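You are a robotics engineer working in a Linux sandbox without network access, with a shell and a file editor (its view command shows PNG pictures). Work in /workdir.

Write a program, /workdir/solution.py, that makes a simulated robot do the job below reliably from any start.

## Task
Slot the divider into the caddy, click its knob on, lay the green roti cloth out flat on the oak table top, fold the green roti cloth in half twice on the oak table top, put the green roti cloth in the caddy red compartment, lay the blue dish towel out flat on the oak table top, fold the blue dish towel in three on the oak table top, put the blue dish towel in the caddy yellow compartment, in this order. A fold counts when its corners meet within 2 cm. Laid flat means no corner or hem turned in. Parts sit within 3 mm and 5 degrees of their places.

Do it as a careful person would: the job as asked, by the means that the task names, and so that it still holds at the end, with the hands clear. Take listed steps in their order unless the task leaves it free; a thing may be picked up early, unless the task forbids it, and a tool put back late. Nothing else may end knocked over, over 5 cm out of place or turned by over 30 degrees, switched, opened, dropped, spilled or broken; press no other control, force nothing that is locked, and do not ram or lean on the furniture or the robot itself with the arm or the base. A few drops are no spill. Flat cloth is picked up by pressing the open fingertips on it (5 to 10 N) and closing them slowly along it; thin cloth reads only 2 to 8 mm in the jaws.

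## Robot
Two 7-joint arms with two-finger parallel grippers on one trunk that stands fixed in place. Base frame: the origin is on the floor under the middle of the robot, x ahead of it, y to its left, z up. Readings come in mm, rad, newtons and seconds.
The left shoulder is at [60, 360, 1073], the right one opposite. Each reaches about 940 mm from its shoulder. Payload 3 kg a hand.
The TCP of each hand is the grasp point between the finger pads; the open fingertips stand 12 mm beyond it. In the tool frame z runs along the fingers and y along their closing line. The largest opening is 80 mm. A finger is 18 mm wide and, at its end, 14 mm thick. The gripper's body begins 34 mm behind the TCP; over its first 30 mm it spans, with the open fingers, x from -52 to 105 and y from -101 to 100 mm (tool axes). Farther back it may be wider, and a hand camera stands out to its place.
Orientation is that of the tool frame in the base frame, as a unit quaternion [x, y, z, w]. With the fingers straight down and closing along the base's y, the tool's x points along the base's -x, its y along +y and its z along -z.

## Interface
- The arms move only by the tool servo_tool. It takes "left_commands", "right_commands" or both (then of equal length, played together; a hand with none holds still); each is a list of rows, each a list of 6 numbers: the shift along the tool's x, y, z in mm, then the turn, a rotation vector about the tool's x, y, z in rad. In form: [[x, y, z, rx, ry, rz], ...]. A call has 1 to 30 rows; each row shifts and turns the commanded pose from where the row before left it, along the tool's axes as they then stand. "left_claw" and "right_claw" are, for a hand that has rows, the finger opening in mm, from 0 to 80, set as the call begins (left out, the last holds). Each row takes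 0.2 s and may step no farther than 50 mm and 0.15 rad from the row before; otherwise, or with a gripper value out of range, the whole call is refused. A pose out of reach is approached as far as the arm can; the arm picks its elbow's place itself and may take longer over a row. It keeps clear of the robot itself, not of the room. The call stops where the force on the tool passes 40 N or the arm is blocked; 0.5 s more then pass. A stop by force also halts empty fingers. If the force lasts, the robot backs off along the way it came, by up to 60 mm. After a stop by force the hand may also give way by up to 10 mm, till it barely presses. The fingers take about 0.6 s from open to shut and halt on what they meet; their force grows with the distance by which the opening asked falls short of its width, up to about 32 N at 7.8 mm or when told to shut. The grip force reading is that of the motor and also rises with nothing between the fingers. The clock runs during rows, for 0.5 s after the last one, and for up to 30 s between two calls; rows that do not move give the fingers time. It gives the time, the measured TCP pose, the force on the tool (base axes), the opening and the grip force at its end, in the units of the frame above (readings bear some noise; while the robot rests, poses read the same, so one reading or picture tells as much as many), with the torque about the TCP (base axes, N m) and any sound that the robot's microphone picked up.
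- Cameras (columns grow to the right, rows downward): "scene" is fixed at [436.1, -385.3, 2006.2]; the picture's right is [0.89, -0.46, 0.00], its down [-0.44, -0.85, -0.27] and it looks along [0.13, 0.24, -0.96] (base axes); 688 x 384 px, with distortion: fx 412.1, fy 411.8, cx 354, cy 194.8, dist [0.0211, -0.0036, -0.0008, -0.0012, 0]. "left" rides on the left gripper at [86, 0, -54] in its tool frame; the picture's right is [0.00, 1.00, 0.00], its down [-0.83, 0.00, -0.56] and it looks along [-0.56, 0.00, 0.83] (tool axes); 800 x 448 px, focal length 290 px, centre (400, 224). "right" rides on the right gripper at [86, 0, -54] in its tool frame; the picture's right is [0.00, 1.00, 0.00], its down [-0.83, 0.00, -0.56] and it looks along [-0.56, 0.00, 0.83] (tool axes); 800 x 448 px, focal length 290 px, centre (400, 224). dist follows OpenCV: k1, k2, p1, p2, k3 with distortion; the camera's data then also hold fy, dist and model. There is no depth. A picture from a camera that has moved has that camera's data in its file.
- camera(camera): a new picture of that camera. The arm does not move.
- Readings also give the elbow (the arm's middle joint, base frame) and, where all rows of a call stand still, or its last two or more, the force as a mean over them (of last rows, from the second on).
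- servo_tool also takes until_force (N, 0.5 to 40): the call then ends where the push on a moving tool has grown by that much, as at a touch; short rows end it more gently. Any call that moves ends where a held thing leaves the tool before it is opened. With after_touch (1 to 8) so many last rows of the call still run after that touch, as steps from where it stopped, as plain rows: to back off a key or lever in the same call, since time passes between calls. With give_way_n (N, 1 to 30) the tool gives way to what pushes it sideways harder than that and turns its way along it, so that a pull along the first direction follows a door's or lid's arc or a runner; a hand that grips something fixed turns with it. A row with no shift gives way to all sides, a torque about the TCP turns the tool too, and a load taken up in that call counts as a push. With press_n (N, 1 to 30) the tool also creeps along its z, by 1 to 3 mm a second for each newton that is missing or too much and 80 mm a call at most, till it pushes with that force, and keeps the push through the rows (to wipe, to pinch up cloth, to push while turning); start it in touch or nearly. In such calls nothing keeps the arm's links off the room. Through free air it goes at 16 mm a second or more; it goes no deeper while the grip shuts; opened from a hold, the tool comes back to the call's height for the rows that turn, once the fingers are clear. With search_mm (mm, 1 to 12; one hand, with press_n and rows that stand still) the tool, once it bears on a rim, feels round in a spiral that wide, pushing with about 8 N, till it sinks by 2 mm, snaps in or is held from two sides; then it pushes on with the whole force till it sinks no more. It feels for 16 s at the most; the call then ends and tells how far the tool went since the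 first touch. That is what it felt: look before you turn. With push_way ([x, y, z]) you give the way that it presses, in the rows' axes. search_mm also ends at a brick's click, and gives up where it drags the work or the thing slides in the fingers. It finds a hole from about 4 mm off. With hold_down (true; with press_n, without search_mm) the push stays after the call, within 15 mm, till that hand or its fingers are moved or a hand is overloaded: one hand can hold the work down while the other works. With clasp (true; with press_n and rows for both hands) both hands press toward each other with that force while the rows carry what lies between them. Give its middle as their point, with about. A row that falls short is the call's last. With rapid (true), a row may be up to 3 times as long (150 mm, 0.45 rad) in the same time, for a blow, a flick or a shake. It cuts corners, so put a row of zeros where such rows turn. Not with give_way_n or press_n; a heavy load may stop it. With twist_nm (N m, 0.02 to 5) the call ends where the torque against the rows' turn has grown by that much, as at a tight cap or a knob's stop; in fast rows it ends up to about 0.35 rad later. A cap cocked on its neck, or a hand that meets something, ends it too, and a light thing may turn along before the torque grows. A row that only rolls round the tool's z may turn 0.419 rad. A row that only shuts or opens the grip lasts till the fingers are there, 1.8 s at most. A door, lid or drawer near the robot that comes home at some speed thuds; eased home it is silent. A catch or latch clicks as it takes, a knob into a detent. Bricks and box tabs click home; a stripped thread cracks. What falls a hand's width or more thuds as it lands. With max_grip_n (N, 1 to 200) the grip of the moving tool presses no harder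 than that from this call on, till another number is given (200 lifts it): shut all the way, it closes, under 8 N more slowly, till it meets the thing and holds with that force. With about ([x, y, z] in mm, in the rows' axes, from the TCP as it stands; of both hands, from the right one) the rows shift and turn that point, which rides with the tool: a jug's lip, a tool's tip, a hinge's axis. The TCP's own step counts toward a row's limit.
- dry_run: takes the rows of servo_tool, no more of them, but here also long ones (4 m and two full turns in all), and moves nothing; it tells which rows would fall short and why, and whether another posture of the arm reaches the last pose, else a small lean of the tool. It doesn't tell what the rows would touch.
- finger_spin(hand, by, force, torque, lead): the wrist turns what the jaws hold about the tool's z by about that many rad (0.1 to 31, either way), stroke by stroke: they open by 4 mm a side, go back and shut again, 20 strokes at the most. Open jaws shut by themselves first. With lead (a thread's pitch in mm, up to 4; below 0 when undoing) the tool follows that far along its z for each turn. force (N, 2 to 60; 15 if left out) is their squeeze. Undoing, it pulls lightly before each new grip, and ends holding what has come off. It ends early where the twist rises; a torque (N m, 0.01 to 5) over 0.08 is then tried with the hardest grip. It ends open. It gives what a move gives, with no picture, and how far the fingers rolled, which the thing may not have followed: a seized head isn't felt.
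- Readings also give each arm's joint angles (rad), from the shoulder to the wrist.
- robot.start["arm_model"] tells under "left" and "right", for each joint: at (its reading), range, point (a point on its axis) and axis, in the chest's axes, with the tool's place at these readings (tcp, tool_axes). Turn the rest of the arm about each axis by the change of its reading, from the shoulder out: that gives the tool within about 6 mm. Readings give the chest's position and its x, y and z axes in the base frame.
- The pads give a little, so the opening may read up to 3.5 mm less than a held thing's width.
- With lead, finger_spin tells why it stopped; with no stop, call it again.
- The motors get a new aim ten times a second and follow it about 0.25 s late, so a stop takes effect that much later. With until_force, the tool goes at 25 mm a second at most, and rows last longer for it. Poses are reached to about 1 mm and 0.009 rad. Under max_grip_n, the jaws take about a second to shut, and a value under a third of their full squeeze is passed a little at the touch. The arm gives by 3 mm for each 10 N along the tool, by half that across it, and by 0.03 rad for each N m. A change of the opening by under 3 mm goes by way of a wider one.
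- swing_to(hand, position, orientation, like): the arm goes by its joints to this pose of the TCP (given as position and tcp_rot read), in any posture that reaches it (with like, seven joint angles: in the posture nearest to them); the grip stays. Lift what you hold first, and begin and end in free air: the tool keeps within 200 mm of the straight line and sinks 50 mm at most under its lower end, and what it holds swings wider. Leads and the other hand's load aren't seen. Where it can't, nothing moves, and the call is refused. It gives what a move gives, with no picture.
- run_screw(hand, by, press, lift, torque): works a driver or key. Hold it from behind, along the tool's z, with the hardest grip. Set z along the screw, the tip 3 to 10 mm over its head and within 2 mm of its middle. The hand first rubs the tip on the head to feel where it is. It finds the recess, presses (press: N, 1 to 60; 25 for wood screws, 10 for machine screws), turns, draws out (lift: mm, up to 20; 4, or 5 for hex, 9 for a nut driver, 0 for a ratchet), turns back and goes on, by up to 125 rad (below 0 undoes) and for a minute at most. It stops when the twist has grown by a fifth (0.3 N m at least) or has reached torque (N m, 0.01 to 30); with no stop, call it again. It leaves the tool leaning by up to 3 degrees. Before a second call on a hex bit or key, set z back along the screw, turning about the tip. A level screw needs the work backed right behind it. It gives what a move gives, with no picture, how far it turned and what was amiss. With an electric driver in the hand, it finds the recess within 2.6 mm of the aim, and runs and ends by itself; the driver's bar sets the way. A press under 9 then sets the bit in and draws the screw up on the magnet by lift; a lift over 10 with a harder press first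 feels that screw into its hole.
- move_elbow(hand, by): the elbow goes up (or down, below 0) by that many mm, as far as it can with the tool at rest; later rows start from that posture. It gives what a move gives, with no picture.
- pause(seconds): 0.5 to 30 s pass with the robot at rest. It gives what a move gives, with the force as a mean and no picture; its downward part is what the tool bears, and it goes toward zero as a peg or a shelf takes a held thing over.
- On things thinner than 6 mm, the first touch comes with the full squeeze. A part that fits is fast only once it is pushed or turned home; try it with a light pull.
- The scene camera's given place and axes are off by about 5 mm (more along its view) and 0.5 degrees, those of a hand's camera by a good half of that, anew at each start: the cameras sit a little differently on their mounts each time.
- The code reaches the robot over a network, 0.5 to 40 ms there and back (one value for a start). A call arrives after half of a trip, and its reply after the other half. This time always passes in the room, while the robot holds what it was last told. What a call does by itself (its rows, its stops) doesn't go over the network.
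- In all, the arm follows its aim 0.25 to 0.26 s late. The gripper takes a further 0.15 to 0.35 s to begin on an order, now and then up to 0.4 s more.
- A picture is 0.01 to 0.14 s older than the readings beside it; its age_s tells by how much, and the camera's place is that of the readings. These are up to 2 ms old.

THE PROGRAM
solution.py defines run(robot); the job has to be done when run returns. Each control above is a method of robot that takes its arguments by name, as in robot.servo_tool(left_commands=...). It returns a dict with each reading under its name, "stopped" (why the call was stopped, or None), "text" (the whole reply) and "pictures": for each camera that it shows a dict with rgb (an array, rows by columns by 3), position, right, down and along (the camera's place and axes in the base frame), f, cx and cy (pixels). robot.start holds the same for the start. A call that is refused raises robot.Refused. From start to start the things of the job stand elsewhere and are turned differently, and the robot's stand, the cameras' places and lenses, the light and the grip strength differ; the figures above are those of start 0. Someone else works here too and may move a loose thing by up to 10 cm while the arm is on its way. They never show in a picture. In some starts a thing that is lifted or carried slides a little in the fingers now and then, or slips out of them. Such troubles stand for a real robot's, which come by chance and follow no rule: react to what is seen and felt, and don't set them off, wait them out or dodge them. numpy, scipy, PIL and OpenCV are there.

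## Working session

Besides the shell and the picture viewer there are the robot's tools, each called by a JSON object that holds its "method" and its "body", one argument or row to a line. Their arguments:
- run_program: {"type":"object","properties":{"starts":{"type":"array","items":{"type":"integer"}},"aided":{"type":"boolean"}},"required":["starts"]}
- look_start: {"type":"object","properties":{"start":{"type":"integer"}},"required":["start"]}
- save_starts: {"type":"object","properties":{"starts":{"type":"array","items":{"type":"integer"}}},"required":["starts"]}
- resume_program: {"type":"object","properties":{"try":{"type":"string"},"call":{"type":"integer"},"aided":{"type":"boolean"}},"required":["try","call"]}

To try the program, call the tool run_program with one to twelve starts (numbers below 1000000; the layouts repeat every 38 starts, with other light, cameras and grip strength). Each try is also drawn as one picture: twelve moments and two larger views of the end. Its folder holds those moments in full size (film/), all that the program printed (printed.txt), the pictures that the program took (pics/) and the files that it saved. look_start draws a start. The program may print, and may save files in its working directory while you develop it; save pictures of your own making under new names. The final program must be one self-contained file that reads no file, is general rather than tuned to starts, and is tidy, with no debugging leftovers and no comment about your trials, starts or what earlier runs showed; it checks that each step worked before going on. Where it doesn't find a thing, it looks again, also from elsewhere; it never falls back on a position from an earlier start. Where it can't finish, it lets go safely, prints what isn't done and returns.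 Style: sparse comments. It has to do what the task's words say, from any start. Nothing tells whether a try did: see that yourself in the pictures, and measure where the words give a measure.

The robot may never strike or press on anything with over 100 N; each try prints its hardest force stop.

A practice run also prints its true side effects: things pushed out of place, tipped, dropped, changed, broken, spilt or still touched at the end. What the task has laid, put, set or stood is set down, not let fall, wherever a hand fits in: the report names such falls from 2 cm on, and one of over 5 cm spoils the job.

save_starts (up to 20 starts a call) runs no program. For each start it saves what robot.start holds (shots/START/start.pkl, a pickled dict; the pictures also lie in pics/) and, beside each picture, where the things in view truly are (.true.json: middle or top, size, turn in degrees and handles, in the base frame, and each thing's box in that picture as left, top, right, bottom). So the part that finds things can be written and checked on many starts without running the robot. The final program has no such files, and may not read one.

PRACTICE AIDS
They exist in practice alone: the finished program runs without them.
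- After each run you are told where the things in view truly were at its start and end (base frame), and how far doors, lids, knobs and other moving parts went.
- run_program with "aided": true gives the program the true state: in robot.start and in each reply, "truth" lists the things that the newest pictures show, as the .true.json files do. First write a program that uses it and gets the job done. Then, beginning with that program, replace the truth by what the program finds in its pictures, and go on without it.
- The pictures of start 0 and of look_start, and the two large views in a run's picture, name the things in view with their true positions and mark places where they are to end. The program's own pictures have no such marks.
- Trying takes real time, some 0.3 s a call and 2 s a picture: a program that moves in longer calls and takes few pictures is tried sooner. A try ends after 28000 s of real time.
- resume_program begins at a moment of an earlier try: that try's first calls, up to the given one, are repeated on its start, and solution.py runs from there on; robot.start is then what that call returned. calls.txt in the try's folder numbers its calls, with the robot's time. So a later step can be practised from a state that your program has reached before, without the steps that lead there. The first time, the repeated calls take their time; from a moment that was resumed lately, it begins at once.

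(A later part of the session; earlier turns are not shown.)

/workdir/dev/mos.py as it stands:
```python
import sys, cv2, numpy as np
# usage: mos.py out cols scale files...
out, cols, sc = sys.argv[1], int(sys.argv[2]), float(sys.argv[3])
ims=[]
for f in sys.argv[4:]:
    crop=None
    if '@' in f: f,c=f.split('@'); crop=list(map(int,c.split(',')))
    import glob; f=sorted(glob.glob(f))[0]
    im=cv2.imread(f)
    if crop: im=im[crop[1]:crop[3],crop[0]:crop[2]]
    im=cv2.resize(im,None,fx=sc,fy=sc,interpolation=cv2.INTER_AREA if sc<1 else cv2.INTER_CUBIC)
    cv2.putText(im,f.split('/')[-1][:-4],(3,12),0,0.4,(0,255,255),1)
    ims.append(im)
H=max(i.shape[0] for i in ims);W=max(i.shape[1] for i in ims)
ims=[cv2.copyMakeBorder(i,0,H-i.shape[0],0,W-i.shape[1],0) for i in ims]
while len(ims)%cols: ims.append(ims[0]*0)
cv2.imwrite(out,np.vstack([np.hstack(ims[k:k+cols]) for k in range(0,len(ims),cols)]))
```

{"method": "run_program", "body": {
  "starts": [50,52,54,55,61,70,51,102,105],
  "aided": true
}}

```text
start 50: the program ran to its end; ended at 303 s after 144 calls; force stops 1, the hardest at 40 N; side effects: none; picture: runs/037_start50/film.png
truly, at the start (base frame, mm): caddy divider middle [787.0, -269.0, 767.0], turned -2.0 degrees; divider knob middle [693.0, 32.0, 742.0], turned 45.0 degrees; green roti cloth middle [464.0, 338.0, 747.0]; oak table top top [680.0, 0.0, 730.0], turned -90.0 degrees; caddy red compartment top [530.0, -417.0, 736.0], turned -90.0 degrees; blue dish towel middle [750.0, 289.0, 747.0]; caddy yellow compartment top [530.0, -230.0, 736.0], turned -90.0 degrees; divider holder middle [787.0, -269.0, 741.0], turned -92.0 degrees; linen caddy middle [530.0, -328.0, 755.0], turned -90.0 degrees
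truly, at the end (base frame, mm): caddy divider middle [787.0, -269.0, 767.0], turned -2.0 degrees; divider knob middle [610.0, 25.0, 742.0], turned -15.0 degrees; green roti cloth middle [579.0, 153.0, 734.0]; oak table top top [680.0, 0.0, 730.0], turned -90.0 degrees; caddy red compartment top [530.0, -417.0, 736.0], turned -90.0 degrees; blue dish towel middle [616.0, 459.0, 740.0]; caddy yellow compartment top [530.0, -230.0, 736.0], turned -90.0 degrees; linen caddy middle [530.0, -328.0, 755.0], turned -90.0 degrees; divider holder middle [787.0, -269.0, 741.0], turned -92.0 degrees
onel onel | 28 skew | 39 skew | 55 hem | 80 d7 hem | 78 d11 hem | 75 d16 hem | 80 d11 hem relax | 74 d30 TROUBLE it would not lie flat

start 52: the program ran to its end; ended at 287 s after 141 calls; force stops 2, the hardest at 40 N; side effects: none; picture: runs/037_start52/film.png
truly, at the start (base frame, mm): caddy divider middle [823.0, -183.0, 767.0], turned -15.0 degrees; divider knob middle [690.0, -73.0, 742.0], turned -84.0 degrees; green roti cloth middle [427.0, 408.0, 746.0]; oak table top top [630.0, 0.0, 730.0], turned -90.0 degrees; caddy red compartment top [480.0, -417.0, 736.0], turned -90.0 degrees; blue dish towel middle [726.0, 217.0, 748.0]; caddy yellow compartment top [480.0, -230.0, 736.0], turned -90.0 degrees; linen caddy middle [480.0, -328.0, 755.0], turned -90.0 degrees
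truly, at the end (base frame, mm): caddy divider middle [823.0, -183.0, 767.0], turned -15.0 degrees; divider knob middle [695.0, -69.0, 742.0], turned -84.0 degrees; green roti cloth middle [571.0, 31.0, 734.0]; oak table top top [630.0, 0.0, 730.0], turned -90.0 degrees; caddy red compartment top [480.0, -417.0, 736.0], turned -90.0 degrees; blue dish towel middle [652.0, 484.0, 739.0]; caddy yellow compartment top [480.0, -230.0, 736.0], turned -90.0 degrees; linen caddy middle [480.0, -328.0, 755.0], turned -90.0 degrees; chilli cup middle [490.0, 675.0, 753.0], turned -90.0 degrees; turmeric cup middle [575.0, 675.0, 753.0], turned -90.0 degrees; saffron cup middle [660.0, 675.0, 753.0], turned -90.0 degrees; nigella cup middle [490.0, 755.0, 753.0], turned -90.0 degrees; sumac cup middle [575.0, 755.0, 753.0], turned -90.0 degrees; cumin cup middle [660.0, 755.0, 753.0], turned -90.0 degrees
onel onel | 28 skew | 40 MISS hem | 39 hem | 47 hem | 78 d19 hem | 83 d3 w 1.8 2.0 UNSEEN -49,-4 [ 294 162 284 140 d10 ] REDO the corners do not meet t278
TROUBLE the corners do not meet

start 54: the program ran to its end; ended at 287 s after 143 calls; force stops 2, the hardest at 40 N; side effects: none; picture: runs/037_start54/film.png
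truly, at the start (base frame, mm): caddy divider middle [756.0, -205.0, 767.0], turned 3.0 degrees; divider knob middle [670.0, -82.0, 742.0], turned 70.0 degrees; green roti cloth middle [415.0, 422.0, 748.0]; oak table top top [630.0, 0.0, 730.0], turned -90.0 degrees; caddy red compartment top [480.0, -417.0, 736.0], turned -90.0 degrees; blue dish towel middle [720.0, 337.0, 749.0]; caddy yellow compartment top [480.0, -230.0, 736.0], turned -90.0 degrees; divider holder middle [756.0, -205.0, 741.0], turned -87.0 degrees; linen caddy middle [480.0, -328.0, 755.0], turned -90.0 degrees; turmeric cup middle [575.0, 675.0, 753.0], turned -90.0 degrees; chilli cup middle [490.0, 675.0, 753.0], turned -90.0 degrees; saffron cup middle [660.0, 675.0, 753.0], turned -90.0 degrees
truly, at the end (base frame, mm): caddy divider middle [760.0, -210.0, 767.0], turned 4.0 degrees; divider knob middle [668.0, -67.0, 742.0], turned 78.0 degrees; green roti cloth middle [579.0, 22.0, 737.0]; oak table top top [630.0, 0.0, 730.0], turned -90.0 degrees; caddy red compartment top [480.0, -417.0, 736.0], turned -90.0 degrees; blue dish towel middle [628.0, 454.0, 739.0]; caddy yellow compartment top [480.0, -230.0, 736.0], turned -90.0 degrees; linen caddy middle [480.0, -328.0, 755.0], turned -90.0 degrees; turmeric cup middle [575.0, 675.0, 753.0], turned -90.0 degrees; saffron cup middle [660.0, 675.0, 753.0], turned -90.0 degrees; sumac cup middle [575.0, 755.0, 753.0], turned -90.0 degrees; divider holder middle [759.0, -206.0, 741.0], turned -86.0 degrees; cumin cup middle [660.0, 755.0, 753.0], turned -90.0 degrees
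onel onel | 40 skew | 64 hem | 81 d5 hem | 83 d2 hem | 83 d2 hem | 83 d6 w 2.0 2.1 UNSEEN UNSEEN [ 288 204 273 155 d12 ] REDO stopped in row 4 (left hand): the force on the tool passed its limit at 40 N (the readings are from after the stop); the commanded pose is now the measured one t279
TROUBLE stopped in row 4 (left hand): the force on the tool passed its limit at 40 N (the readings are from after the stop); the commanded pose is now the measured one

start 55: the program ran to its end; ended at 290 s after 135 calls; force stops 0; side effects: none; picture: runs/037_start55/film.png
truly, at the start (base frame, mm): caddy divider middle [786.0, -173.0, 767.0], turned 3.0 degrees; divider knob middle [615.0, -4.0, 742.0], turned -2.0 degrees; green roti cloth middle [463.0, 394.0, 747.0]; oak table top top [680.0, 50.0, 730.0], turned -90.0 degrees; caddy red compartment top [530.0, -367.0, 736.0], turned -90.0 degrees; blue dish towel middle [723.0, 281.0, 748.0]; caddy yellow compartment top [530.0, -180.0, 736.0], turned -90.0 degrees; linen caddy middle [530.0, -278.0, 755.0], turned -90.0 degrees; divider holder middle [786.0, -173.0, 741.0], turned -87.0 degrees
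truly, at the end (base frame, mm): caddy divider middle [786.0, -173.0, 767.0], turned 3.0 degrees; divider knob middle [614.0, -5.0, 742.0], turned 0.0 degrees; green roti cloth middle [574.0, 164.0, 732.0]; oak table top top [680.0, 50.0, 730.0], turned -90.0 degrees; caddy red compartment top [530.0, -367.0, 736.0], turned -90.0 degrees; blue dish towel middle [620.0, 538.0, 736.0]; caddy yellow compartment top [530.0, -180.0, 736.0], turned -90.0 degrees; linen caddy middle [530.0, -278.0, 755.0], turned -90.0 degrees
onel onel | 30 hem | 19 onel | 20 onel | 19 onel | 35 skew | 43 skew | 45 hem | 80 d19 TROUBLE it would not lie flat

start 61: the program ran to its end; ended at 273 s after 138 calls; force stops 0; side effects: none; picture: runs/037_start61/film.png
truly, at the start (base frame, mm): caddy divider middle [831.0, -304.0, 767.0], turned -7.0 degrees; divider knob middle [735.0, -22.0, 742.0], turned 3.0 degrees; green roti cloth middle [482.0, 319.0, 745.0]; oak table top top [680.0, -50.0, 730.0], turned -90.0 degrees; caddy red compartment top [530.0, -467.0, 736.0], turned -90.0 degrees; blue dish towel middle [827.0, 196.0, 749.0]; caddy yellow compartment top [530.0, -280.0, 736.0], turned -90.0 degrees; linen caddy middle [530.0, -378.0, 755.0], turned -90.0 degrees
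truly, at the end (base frame, mm): caddy divider middle [831.0, -304.0, 767.0], turned -7.0 degrees; divider knob middle [685.0, -14.0, 742.0], turned 13.0 degrees; green roti cloth middle [591.0, 59.0, 736.0]; oak table top top [680.0, -50.0, 730.0], turned -90.0 degrees; caddy red compartment top [530.0, -467.0, 736.0], turned -90.0 degrees; blue dish towel middle [822.0, 173.0, 747.0]; caddy yellow compartment top [530.0, -280.0, 736.0], turned -90.0 degrees; linen caddy middle [530.0, -378.0, 755.0], turned -90.0 degrees; turmeric cup middle [625.0, 625.0, 753.0], turned -90.0 degrees; saffron cup middle [710.0, 625.0, 753.0], turned -90.0 degrees; sumac cup middle [625.0, 705.0, 753.0], turned -90.0 degrees; divider holder middle [831.0, -304.0, 741.0], turned -97.0 degrees
onel onel onel MISS onel MISS onel MISS | 34 hem | 47 hem | 80 d5 w 2.7 2.0 UNSEEN 32,35 [ 283 211 269 107 d16 ] REDO the corners do not meet t265
TROUBLE the corners do not meet

start 70: the program ran to its end; ended at 350 s after 175 calls; force stops 0; side effects: none; picture: runs/037_start70/film.png
truly, at the start (base frame, mm): caddy divider middle [798.0, -385.0, 767.0], turned 4.0 degrees; divider knob middle [632.0, -34.0, 742.0], turned -171.0 degrees; green roti cloth middle [460.0, 285.0, 748.0]; oak table top top [680.0, -100.0, 730.0], turned -90.0 degrees; caddy red compartment top [530.0, -517.0, 736.0], turned -90.0 degrees; blue dish towel middle [683.0, 141.0, 749.0]; caddy yellow compartment top [530.0, -330.0, 736.0], turned -90.0 degrees; linen caddy middle [530.0, -428.0, 755.0], turned -90.0 degrees; divider holder middle [798.0, -385.0, 741.0], turned -86.0 degrees
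truly, at the end (base frame, mm): caddy divider middle [798.0, -385.0, 767.0], turned 4.0 degrees; green roti cloth middle [584.0, 30.0, 736.0]; oak table top top [680.0, -100.0, 730.0], turned -90.0 degrees; caddy red compartment top [530.0, -517.0, 736.0], turned -90.0 degrees; blue dish towel middle [628.0, 391.0, 737.0]; caddy yellow compartment top [530.0, -330.0, 736.0], turned -90.0 degrees; linen caddy middle [530.0, -428.0, 755.0], turned -90.0 degrees; chilli cup middle [540.0, 575.0, 753.0], turned -90.0 degrees; turmeric cup middle [625.0, 575.0, 753.0], turned -90.0 degrees; sumac cup middle [625.0, 655.0, 753.0], turned -90.0 degrees; saffron cup middle [710.0, 575.0, 753.0], turned -90.0 degrees; divider holder middle [798.0, -385.0, 741.0], turned -86.0 degrees
onel onel | 34 hem | 77 d25 hem | 83 d6 hem | 82 d6 hem | 82 d4 hem | 82 d6 hem relax | 81 d8 hem | 81 d3 w 2.4 2.2 UNSEEN UNSEEN [ 297 171 274 175 d10 ] REDO the corners do not meet t342
TROUBLE the corners do not meet

start 51: the program ran to its end; ended at 260 s after 127 calls; force stops 1, the hardest at 40 N; side effects: none; picture: runs/037_start51/film.png
truly, at the start (base frame, mm): caddy divider middle [841.0, -260.0, 767.0], turned -4.0 degrees; divider knob middle [615.0, -59.0, 742.0], turned -120.0 degrees; green roti cloth middle [489.0, 334.0, 747.0]; oak table top top [680.0, -50.0, 730.0], turned -90.0 degrees; caddy red compartment top [530.0, -467.0, 736.0], turned -90.0 degrees; blue dish towel middle [811.0, 221.0, 747.0]; caddy yellow compartment top [530.0, -280.0, 736.0], turned -90.0 degrees; linen caddy middle [530.0, -378.0, 755.0], turned -90.0 degrees; divider holder middle [841.0, -260.0, 741.0], turned -94.0 degrees
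truly, at the end (base frame, mm): caddy divider middle [841.0, -260.0, 767.0], turned -4.0 degrees; green roti cloth middle [654.0, 426.0, 739.0]; oak table top top [680.0, -50.0, 730.0], turned -90.0 degrees; caddy red compartment top [530.0, -467.0, 736.0], turned -90.0 degrees; blue dish towel middle [597.0, 66.0, 736.0]; caddy yellow compartment top [530.0, -280.0, 736.0], turned -90.0 degrees; linen caddy middle [530.0, -378.0, 755.0], turned -90.0 degrees
onel | 24 onel | 37 skew | 59 skew | 51 hem | 58 onel | 49 hem | 70 hem | 78 TROUBLE it would not lie flat

start 102: the program ran to its end; ended at 290 s after 147 calls; force stops 0; side effects: none; picture: runs/037_start102/film.png
truly, at the start (base frame, mm): caddy divider middle [680.0, -259.0, 767.0], turned 22.0 degrees; divider knob middle [545.0, 30.0, 742.0], turned -40.0 degrees; green roti cloth middle [371.0, 301.0, 745.0]; oak table top top [580.0, -50.0, 730.0], turned -90.0 degrees; caddy red compartment top [430.0, -467.0, 736.0], turned -90.0 degrees; blue dish towel middle [682.0, 216.0, 746.0]; caddy yellow compartment top [430.0, -280.0, 736.0], turned -90.0 degrees; linen caddy middle [430.0, -378.0, 755.0], turned -90.0 degrees; divider holder middle [680.0, -259.0, 741.0], turned -68.0 degrees
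truly, at the end (base frame, mm): caddy divider middle [681.0, -259.0, 767.0], turned 22.0 degrees; divider knob middle [392.0, 119.0, 742.0], turned 169.0 degrees; green roti cloth middle [705.0, 425.0, 739.0]; oak table top top [580.0, -50.0, 730.0], turned -90.0 degrees; caddy red compartment top [430.0, -467.0, 736.0], turned -90.0 degrees; blue dish towel middle [442.0, -281.0, 744.0]; caddy yellow compartment top [430.0, -280.0, 736.0], turned -90.0 degrees; linen caddy middle [430.0, -378.0, 755.0], turned -90.0 degrees; turmeric cup middle [525.0, 625.0, 753.0], turned -90.0 degrees; chilli cup middle [440.0, 625.0, 753.0], turned -90.0 degrees; saffron cup middle [610.0, 625.0, 753.0], turned -90.0 degrees; divider holder middle [680.0, -259.0, 741.0], turned -68.0 degrees; cumin cup middle [610.0, 705.0, 753.0], turned -90.0 degrees
onel | 21 onel | 39 hem | 49 skew | 54 hem | 94 d10 hem | 98 d8 w 2.8 18.1 [ 111 256 115 268 d12 ] stow 180 0.4 r -1 -1 0 [10.3] [ 202 111 269 122 d14 ] REDO it came unfolded t284
TROUBLE it came unfolded

start 105: the program ran to its end; ended at 242 s after 114 calls; force stops 0; side effects: none; picture: runs/037_start105/film.png
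truly, at the start (base frame, mm): caddy divider middle [901.0, -133.0, 767.0], turned 22.0 degrees; divider knob middle [792.0, -43.0, 742.0], turned -105.0 degrees; green roti cloth middle [577.0, 400.0, 749.0]; oak table top top [780.0, 0.0, 730.0], turned -90.0 degrees; caddy red compartment top [630.0, -417.0, 736.0], turned -90.0 degrees; blue dish towel middle [860.0, 339.0, 747.0]; caddy yellow compartment top [630.0, -230.0, 736.0], turned -90.0 degrees; linen caddy middle [630.0, -328.0, 755.0], turned -90.0 degrees; divider holder middle [901.0, -133.0, 741.0], turned -68.0 degrees
truly, at the end (base frame, mm): caddy divider middle [901.0, -133.0, 767.0], turned 22.0 degrees; divider knob middle [792.0, -43.0, 742.0], turned -105.0 degrees; green roti cloth middle [613.0, 39.0, 733.0]; oak table top top [780.0, 0.0, 730.0], turned -90.0 degrees; caddy red compartment top [630.0, -417.0, 736.0], turned -90.0 degrees; blue dish towel middle [673.0, 465.0, 746.0]; caddy yellow compartment top [630.0, -230.0, 736.0], turned -90.0 degrees; linen caddy middle [630.0, -328.0, 755.0], turned -90.0 degrees; chilli cup middle [640.0, 675.0, 753.0], turned -90.0 degrees; turmeric cup middle [725.0, 675.0, 753.0], turned -90.0 degrees; nigella cup middle [640.0, 755.0, 753.0], turned -90.0 degrees
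onel onel | 30 skew | 54 hem | 82 d7 hem | 83 d6 w 1.8 2.2 UNSEEN UNSEEN [ 289 166 295 171 d2 ] REDO the corners do not meet t233
TROUBLE the corners do not meet
```

```bash
cd /workdir; cat dev/gv.py; ls runs/037_start105 runs/037_start70
```

```text
import sys,glob,cv2,numpy as np
# gv.py out pattern runs... : one row per run of the debug pictures whose names match
import re
S=int(sys.argv[2]); rows=[]
for r in sys.argv[4:]:
  for d in sorted(glob.glob(f'/workdir/runs/{r}*')):
    ims=[]; ws=[]
    for f in sorted(glob.glob(d+'/[cswp][0-9]*.png'),key=lambda f:f.split('/')[-1][1:4]):
        n=f.split('/')[-1]
        if not re.search(sys.argv[3],n): continue
        im=cv2.imread(f)
        if n[0]=='w':
            ws.append(im)
            if len(ws)<2: continue
            im=np.vstack(ws); ws=[]
        elif n[0]=='s':
            m=((im[...,0]==0)&(im[...,1]==255)&(im[...,2]==255))|((im[...,0]==0)&(im[...,1]==0)&(im[...,2]==255))
            ys,xs=np.nonzero(m)
            if len(xs): c=((xs.min()+xs.max())/2,(ys.min()+ys.max())/2); k=int(max(np.ptp(xs),np.ptp(ys),130)+50); im=cv2.getRectSubPix(im,(k,k),c)
        elif n[0]=='p': im=im[0:448,176:624]
        else: im=im[10:230,290:510]
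        sc=S/im.shape[0]; im=cv2.resize(im,(int(im.shape[1]*sc),S),interpolation=cv2.INTER_AREA if sc<1 else cv2.INTER_CUBIC)
        cv2.putText(im,d.split('start')[1]+' '+n[1:-4],(3,S-5),0,0.42,(0,255,255),1); ims.append(im)
    row=[]
    for im in ims:
        if sum(i.shape[1] for i in row)+im.shape[1]>2000: rows.append(np.hstack(row)); row=[]
        row.append(im)
    if row: rows.append(np.hstack(row))
if len(sys.argv[1].split(':'))>1:
    out=[]; 
    for r in rows:
        if out and out[-1].shape[1]+r.shape[1]+6<=2000: out[-1]=np.hstack([out[-1],r[:,:6]*0,r])
        else: out.append(r)
    rows=out
W=max(r.shape[1] for r in rows)
cv2.imwrite('/workdir/view/'+sys.argv[1].split(':')[0]+'.png',np.vstack([cv2.copyMakeBorder(r,0,2,0,W-r.shape[1],0) for r in rows]))
runs/037_start105:
c016_half.png
c017_half.png
calls.txt
film
film.png
k001_right.pkl
k002_left.pkl
k003_left.pkl
k004_right.pkl
k005_left.pkl
k006_right.pkl
k007_left.pkl
k008_left.pkl
k009_left.pkl
k010_left.pkl
k011_left.pkl
k012_left.pkl
k013_left.pkl
k014_left.pkl
k015_right.pkl
k016_left.pkl
k017_right.pkl
k018_left.pkl
k019_right.pkl
k020_left.pkl
k021_right.pkl
k022_left.pkl
k023_left.pkl
k024_left.pkl
log.txt
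p009_hang_l.png
p010_hang_r.png
p013_laid_l.png
p014_laid_r.png
pics
printed.txt
s001_one.png
s002_one.png
s003_skew.png
s004_hem.png
s005_hem.png
s006_flat.png
s011_freel.png
s012_freer.png
s015_fold.png
solution.py
w007_pinch_l.png
w008_pinch_r.png

runs/037_start70:
c020_half.png
c021_half.png
calls.txt
film
film.png
k001_right.pkl
k002_left.pkl
k003_left.pkl
k004_right.pkl
k005_left.pkl
k006_right.pkl
k007_left.pkl
k008_left.pkl
k009_left.pkl
k010_left.pkl
k011_left.pkl
k012_left.pkl
k013_left.pkl
k014_left.pkl
k015_left.pkl
k016_left.pkl
k017_left.pkl
k018_left.pkl
k019_left.pkl
k020_left.pkl
k021_right.pkl
k022_left.pkl
k023_right.pkl
k024_left.pkl
k025_right.pkl
k026_left.pkl
k027_right.pkl
k028_left.pkl
k029_left.pkl
k030_left.pkl
log.txt
p013_hang_l.png
p014_hang_r.png
p017_laid_l.png
p018_laid_r.png
pics
printed.txt
s001_one.png
s002_one.png
s003_hem.png
s004_hem.png
s005_hem.png
s006_hem.png
s007_hem.png
s008_hem.png
s009_hem.png
s010_flat.png
s015_freel.png
s016_freer.png
s019_fold.png
solution.py
w011_pinch_l.png
w012_pinch_r.png
```

```bash
cd /workdir; python dev/gv.py a 245 'flat|hang|free|laid|fold' 037_start105 037_start70 037_start52 037_start54 037_start61
```

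```text
(no output)
```

View /workdir/view/a.png

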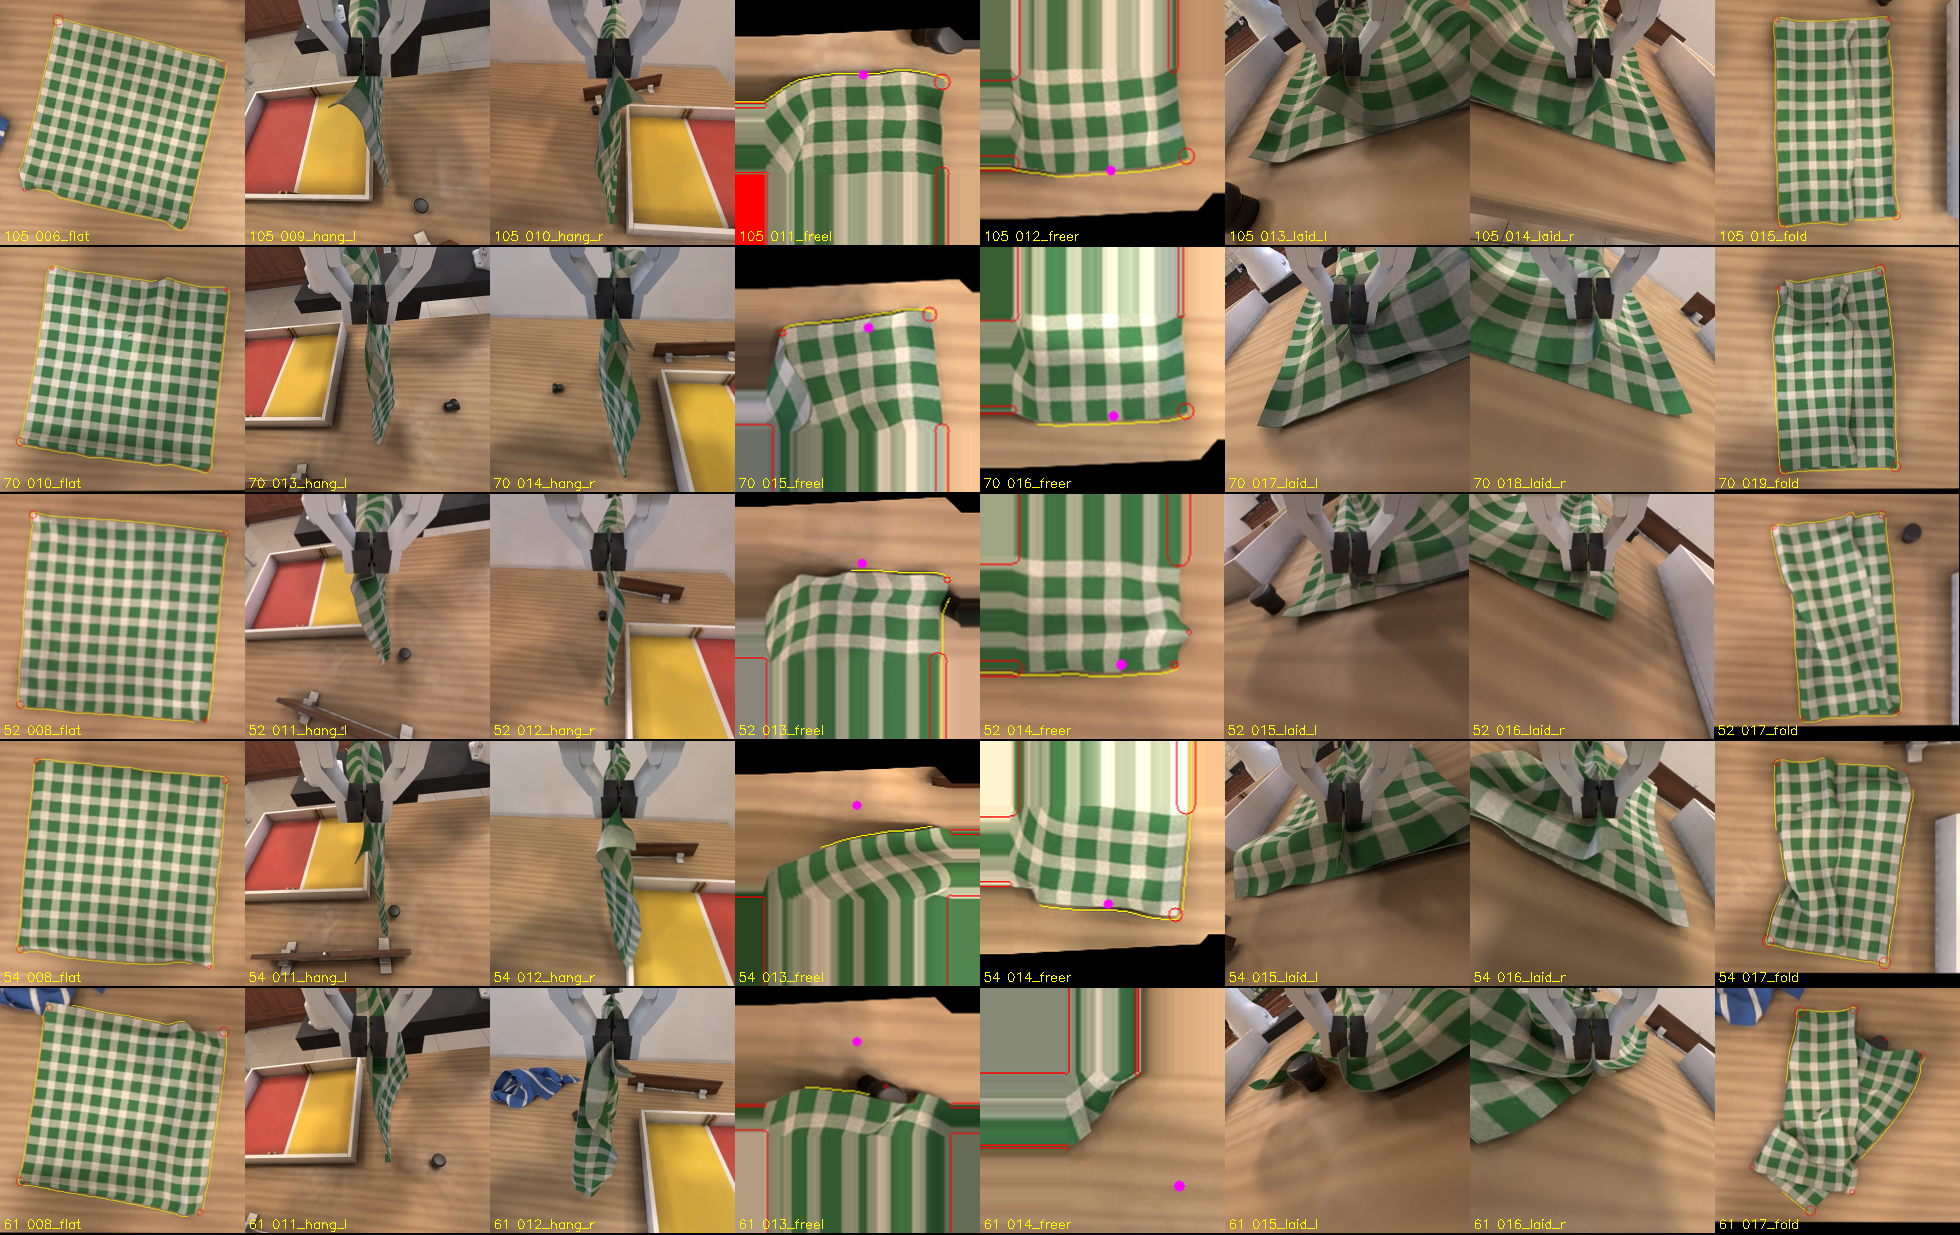

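```bash
cd /workdir; python dev/gv.py a 215 '^s.*(one|skew|hem|flat)' 037_start70 037_start54 037_start55 037_start50 037_start51 037_start102;  python dev/mos.py view/b.png 3 0.8 $(ls runs/037_start102/pics/*.png | tail -9); ls runs/037_start102/pics | tail -20
```

```text
132_left.json
132_left.png
143_left.json
143_left.png
144_right.json
144_right.png
148_left.json
148_left.png
151_right.json
151_right.png
155_right.json
155_right.png
161_right.json
161_right.png
165_right.json
165_right.png
167_right.json
167_right.png
173_right.json
173_right.png
```

View /workdir/view/a.png

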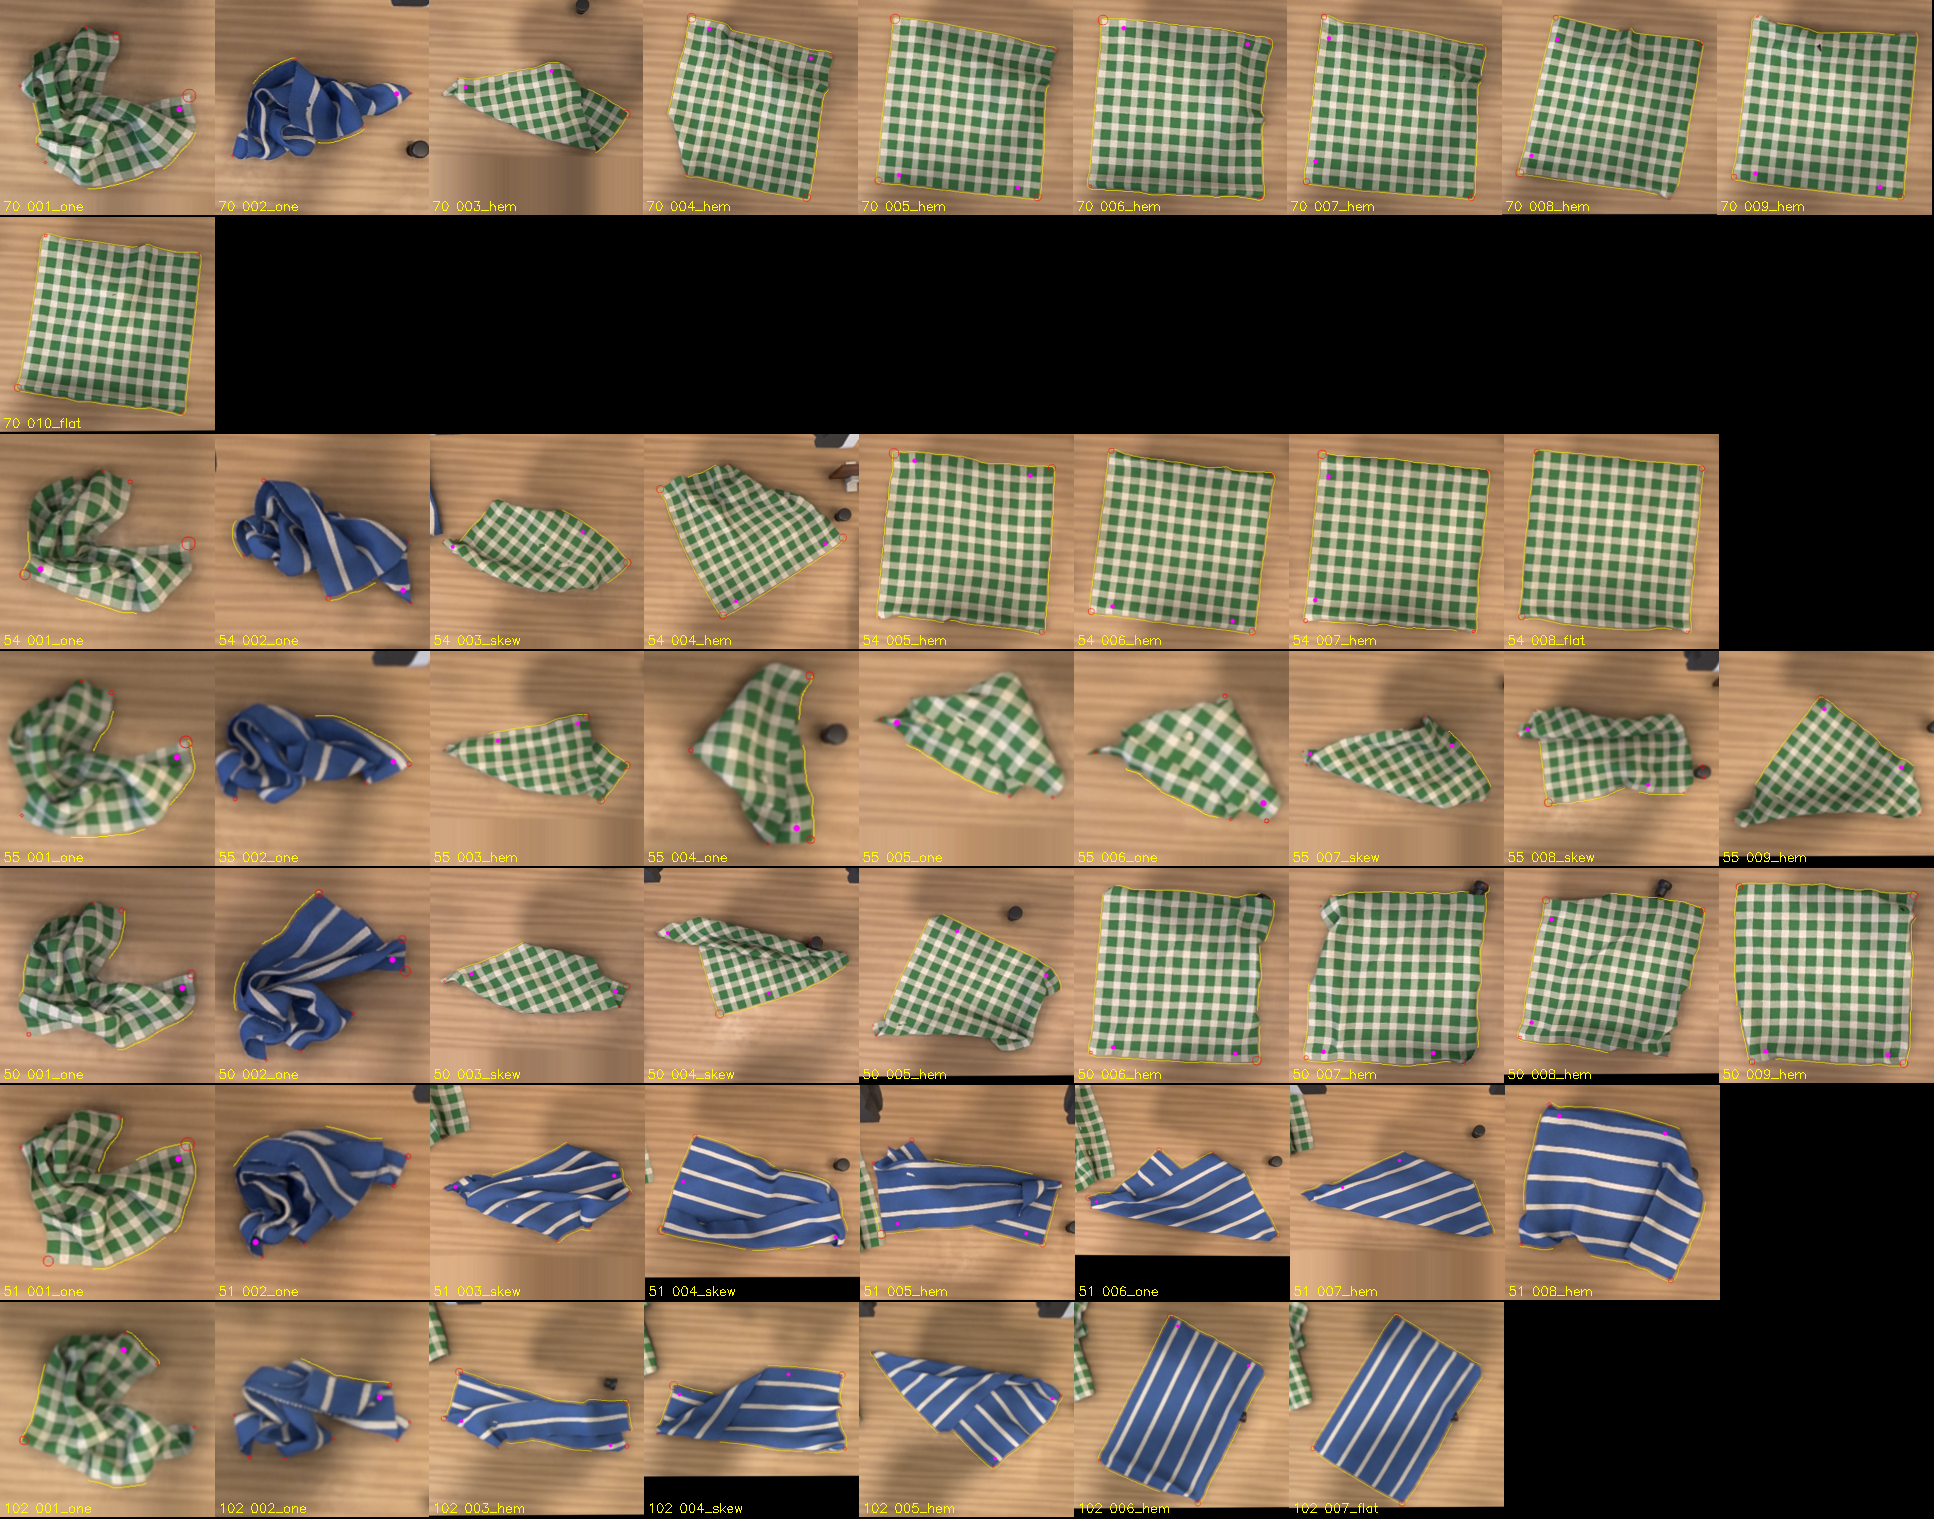

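View /workdir/view/b.png

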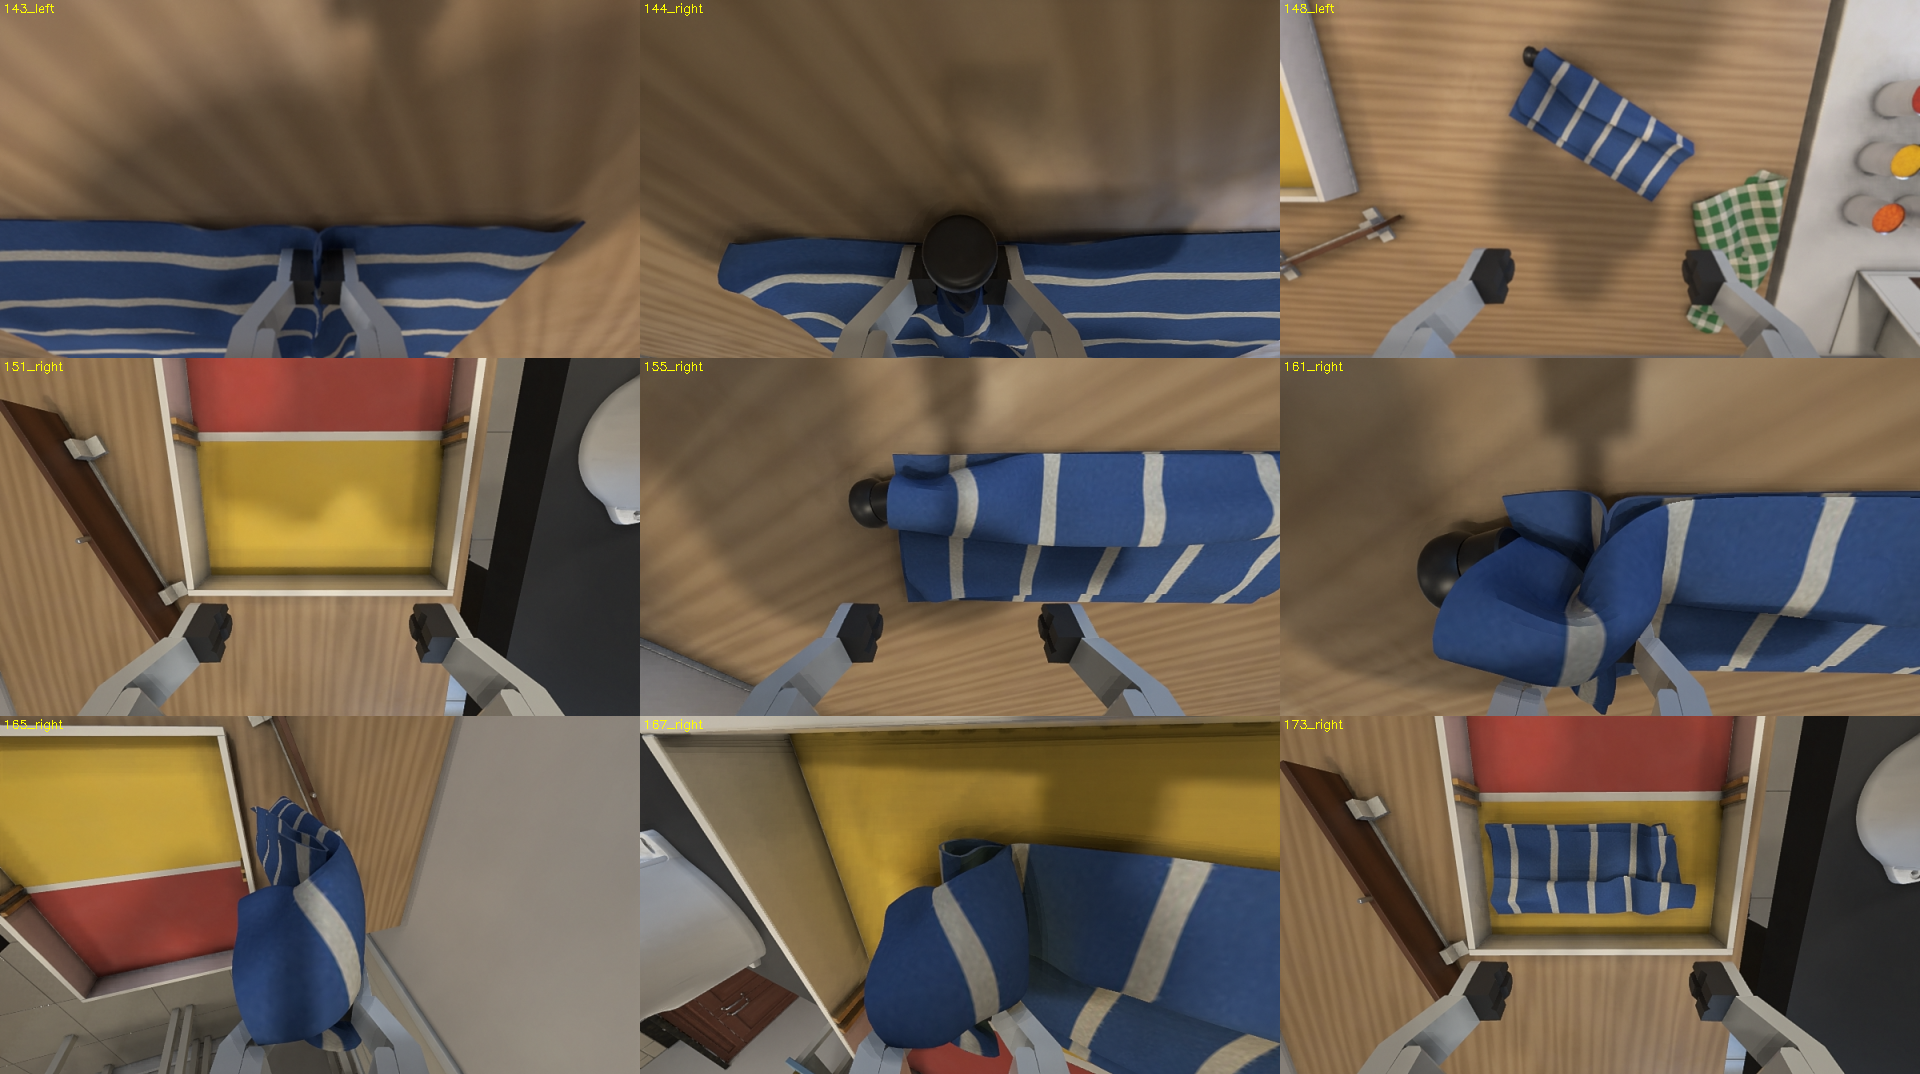

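```bash
cd /workdir; for s in 70 54 105 52 61; do echo == $s; grep '^survey' runs/037_start$s/log.txt | awk '$3>75000' | cut -c1-90; done; grep -h '^spread' runs/037_start70/log.txt runs/037_start54/log.txt; python dev/gv.py a 480 '^s00[5-8]' 037_start54 037_start70
```

```text
== 70
survey green 77653 [274.8, 281.6, 293.9, 272.1] [4.6, 5.8, 25.7, 18.0] [(8, 279), (287, 19
survey green 83437 [275.3, 285.8, 300.8, 293.1] [4.6, 6.1, 2.2, 2.1] [(8, 296), (304, 295)
survey green 82868 [277.1, 282.3, 293.5, 294.6] [6.1, 5.4, 1.4, 2.4] [(8, 294), (302, 290)
survey green 82649 [270.2, 283.2, 296.1, 298.5] [3.8, 4.3, 2.5, 3.4] [(11, 290), (301, 296
survey green 82464 [285.1, 277.9, 291.4, 290.4] [6.5, 3.6, 1.2, 1.7] [(6, 139), (165, 120)
survey green 81996 [282.5, 286.5, 277.1, 295.4] [1.8, 8.8, 1.8, 3.2] [(51, 211), (298, 289
survey green 81413 [282.9, 280.2, 278.5, 293.8] [2.0, 2.1, 1.1, 3.9] [(15, 98), (127, 167)
== 54
survey green 81861 [280.2, 281.3, 286.0, 292.6] [2.2, 5.4, 3.0, 4.2] [(17, 282), (299, 292
survey green 83595 [281.0, 292.4, 284.1, 293.9] [1.8, 2.9, 2.0, 2.0] [(8, 295), (303, 292)
survey green 83877 [279.7, 291.8, 288.1, 294.6] [2.7, 1.6, 1.4, 2.7] [(16, 293), (309, 295
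survey green 83592 [284.0, 288.5, 292.7, 289.5] [1.9, 1.8, 2.6, 6.6] [(1, 290), (291, 289)
== 105
survey green 82540 [282.5, 279.5, 289.8, 297.4] [5.4, 3.6, 2.5, 7.7] [(194, 237), (472, 28
survey green 83669 [283.7, 290.7, 289.7, 289.2] [2.2, 3.6, 6.3, 6.4] [(6, 292), (298, 267)
== 52
survey green 78227 [292.0, 297.9, 279.4, 250.8] [2.8, 3.9, 8.6, 19.7] [(3, 292), (295, 157
survey green 83800 [286.6, 291.7, 289.2, 287.0] [3.2, 2.4, 2.9, 3.3] [(9, 295), (304, 291)
== 61
survey green 80946 [284.7, 283.4, 281.2, 285.4] [4.8, 5.3, 2.7, 3.6] [(100, 181), (316, 28
spread 1 163.2 171.2
spread 1 190.5 215.6
spread -1 205.6 221.9
spread 1 205.4 223.9
spread -1 208.8 211.8
spread 1 211.8 224.6
spread -1 210.6 221.7
spread 1 248.5 275.0
spread -1 206.5 219.0
spread 1 194.7 217.9
spread -1 206.5 216.6
spread -1 207.6 212.4
```

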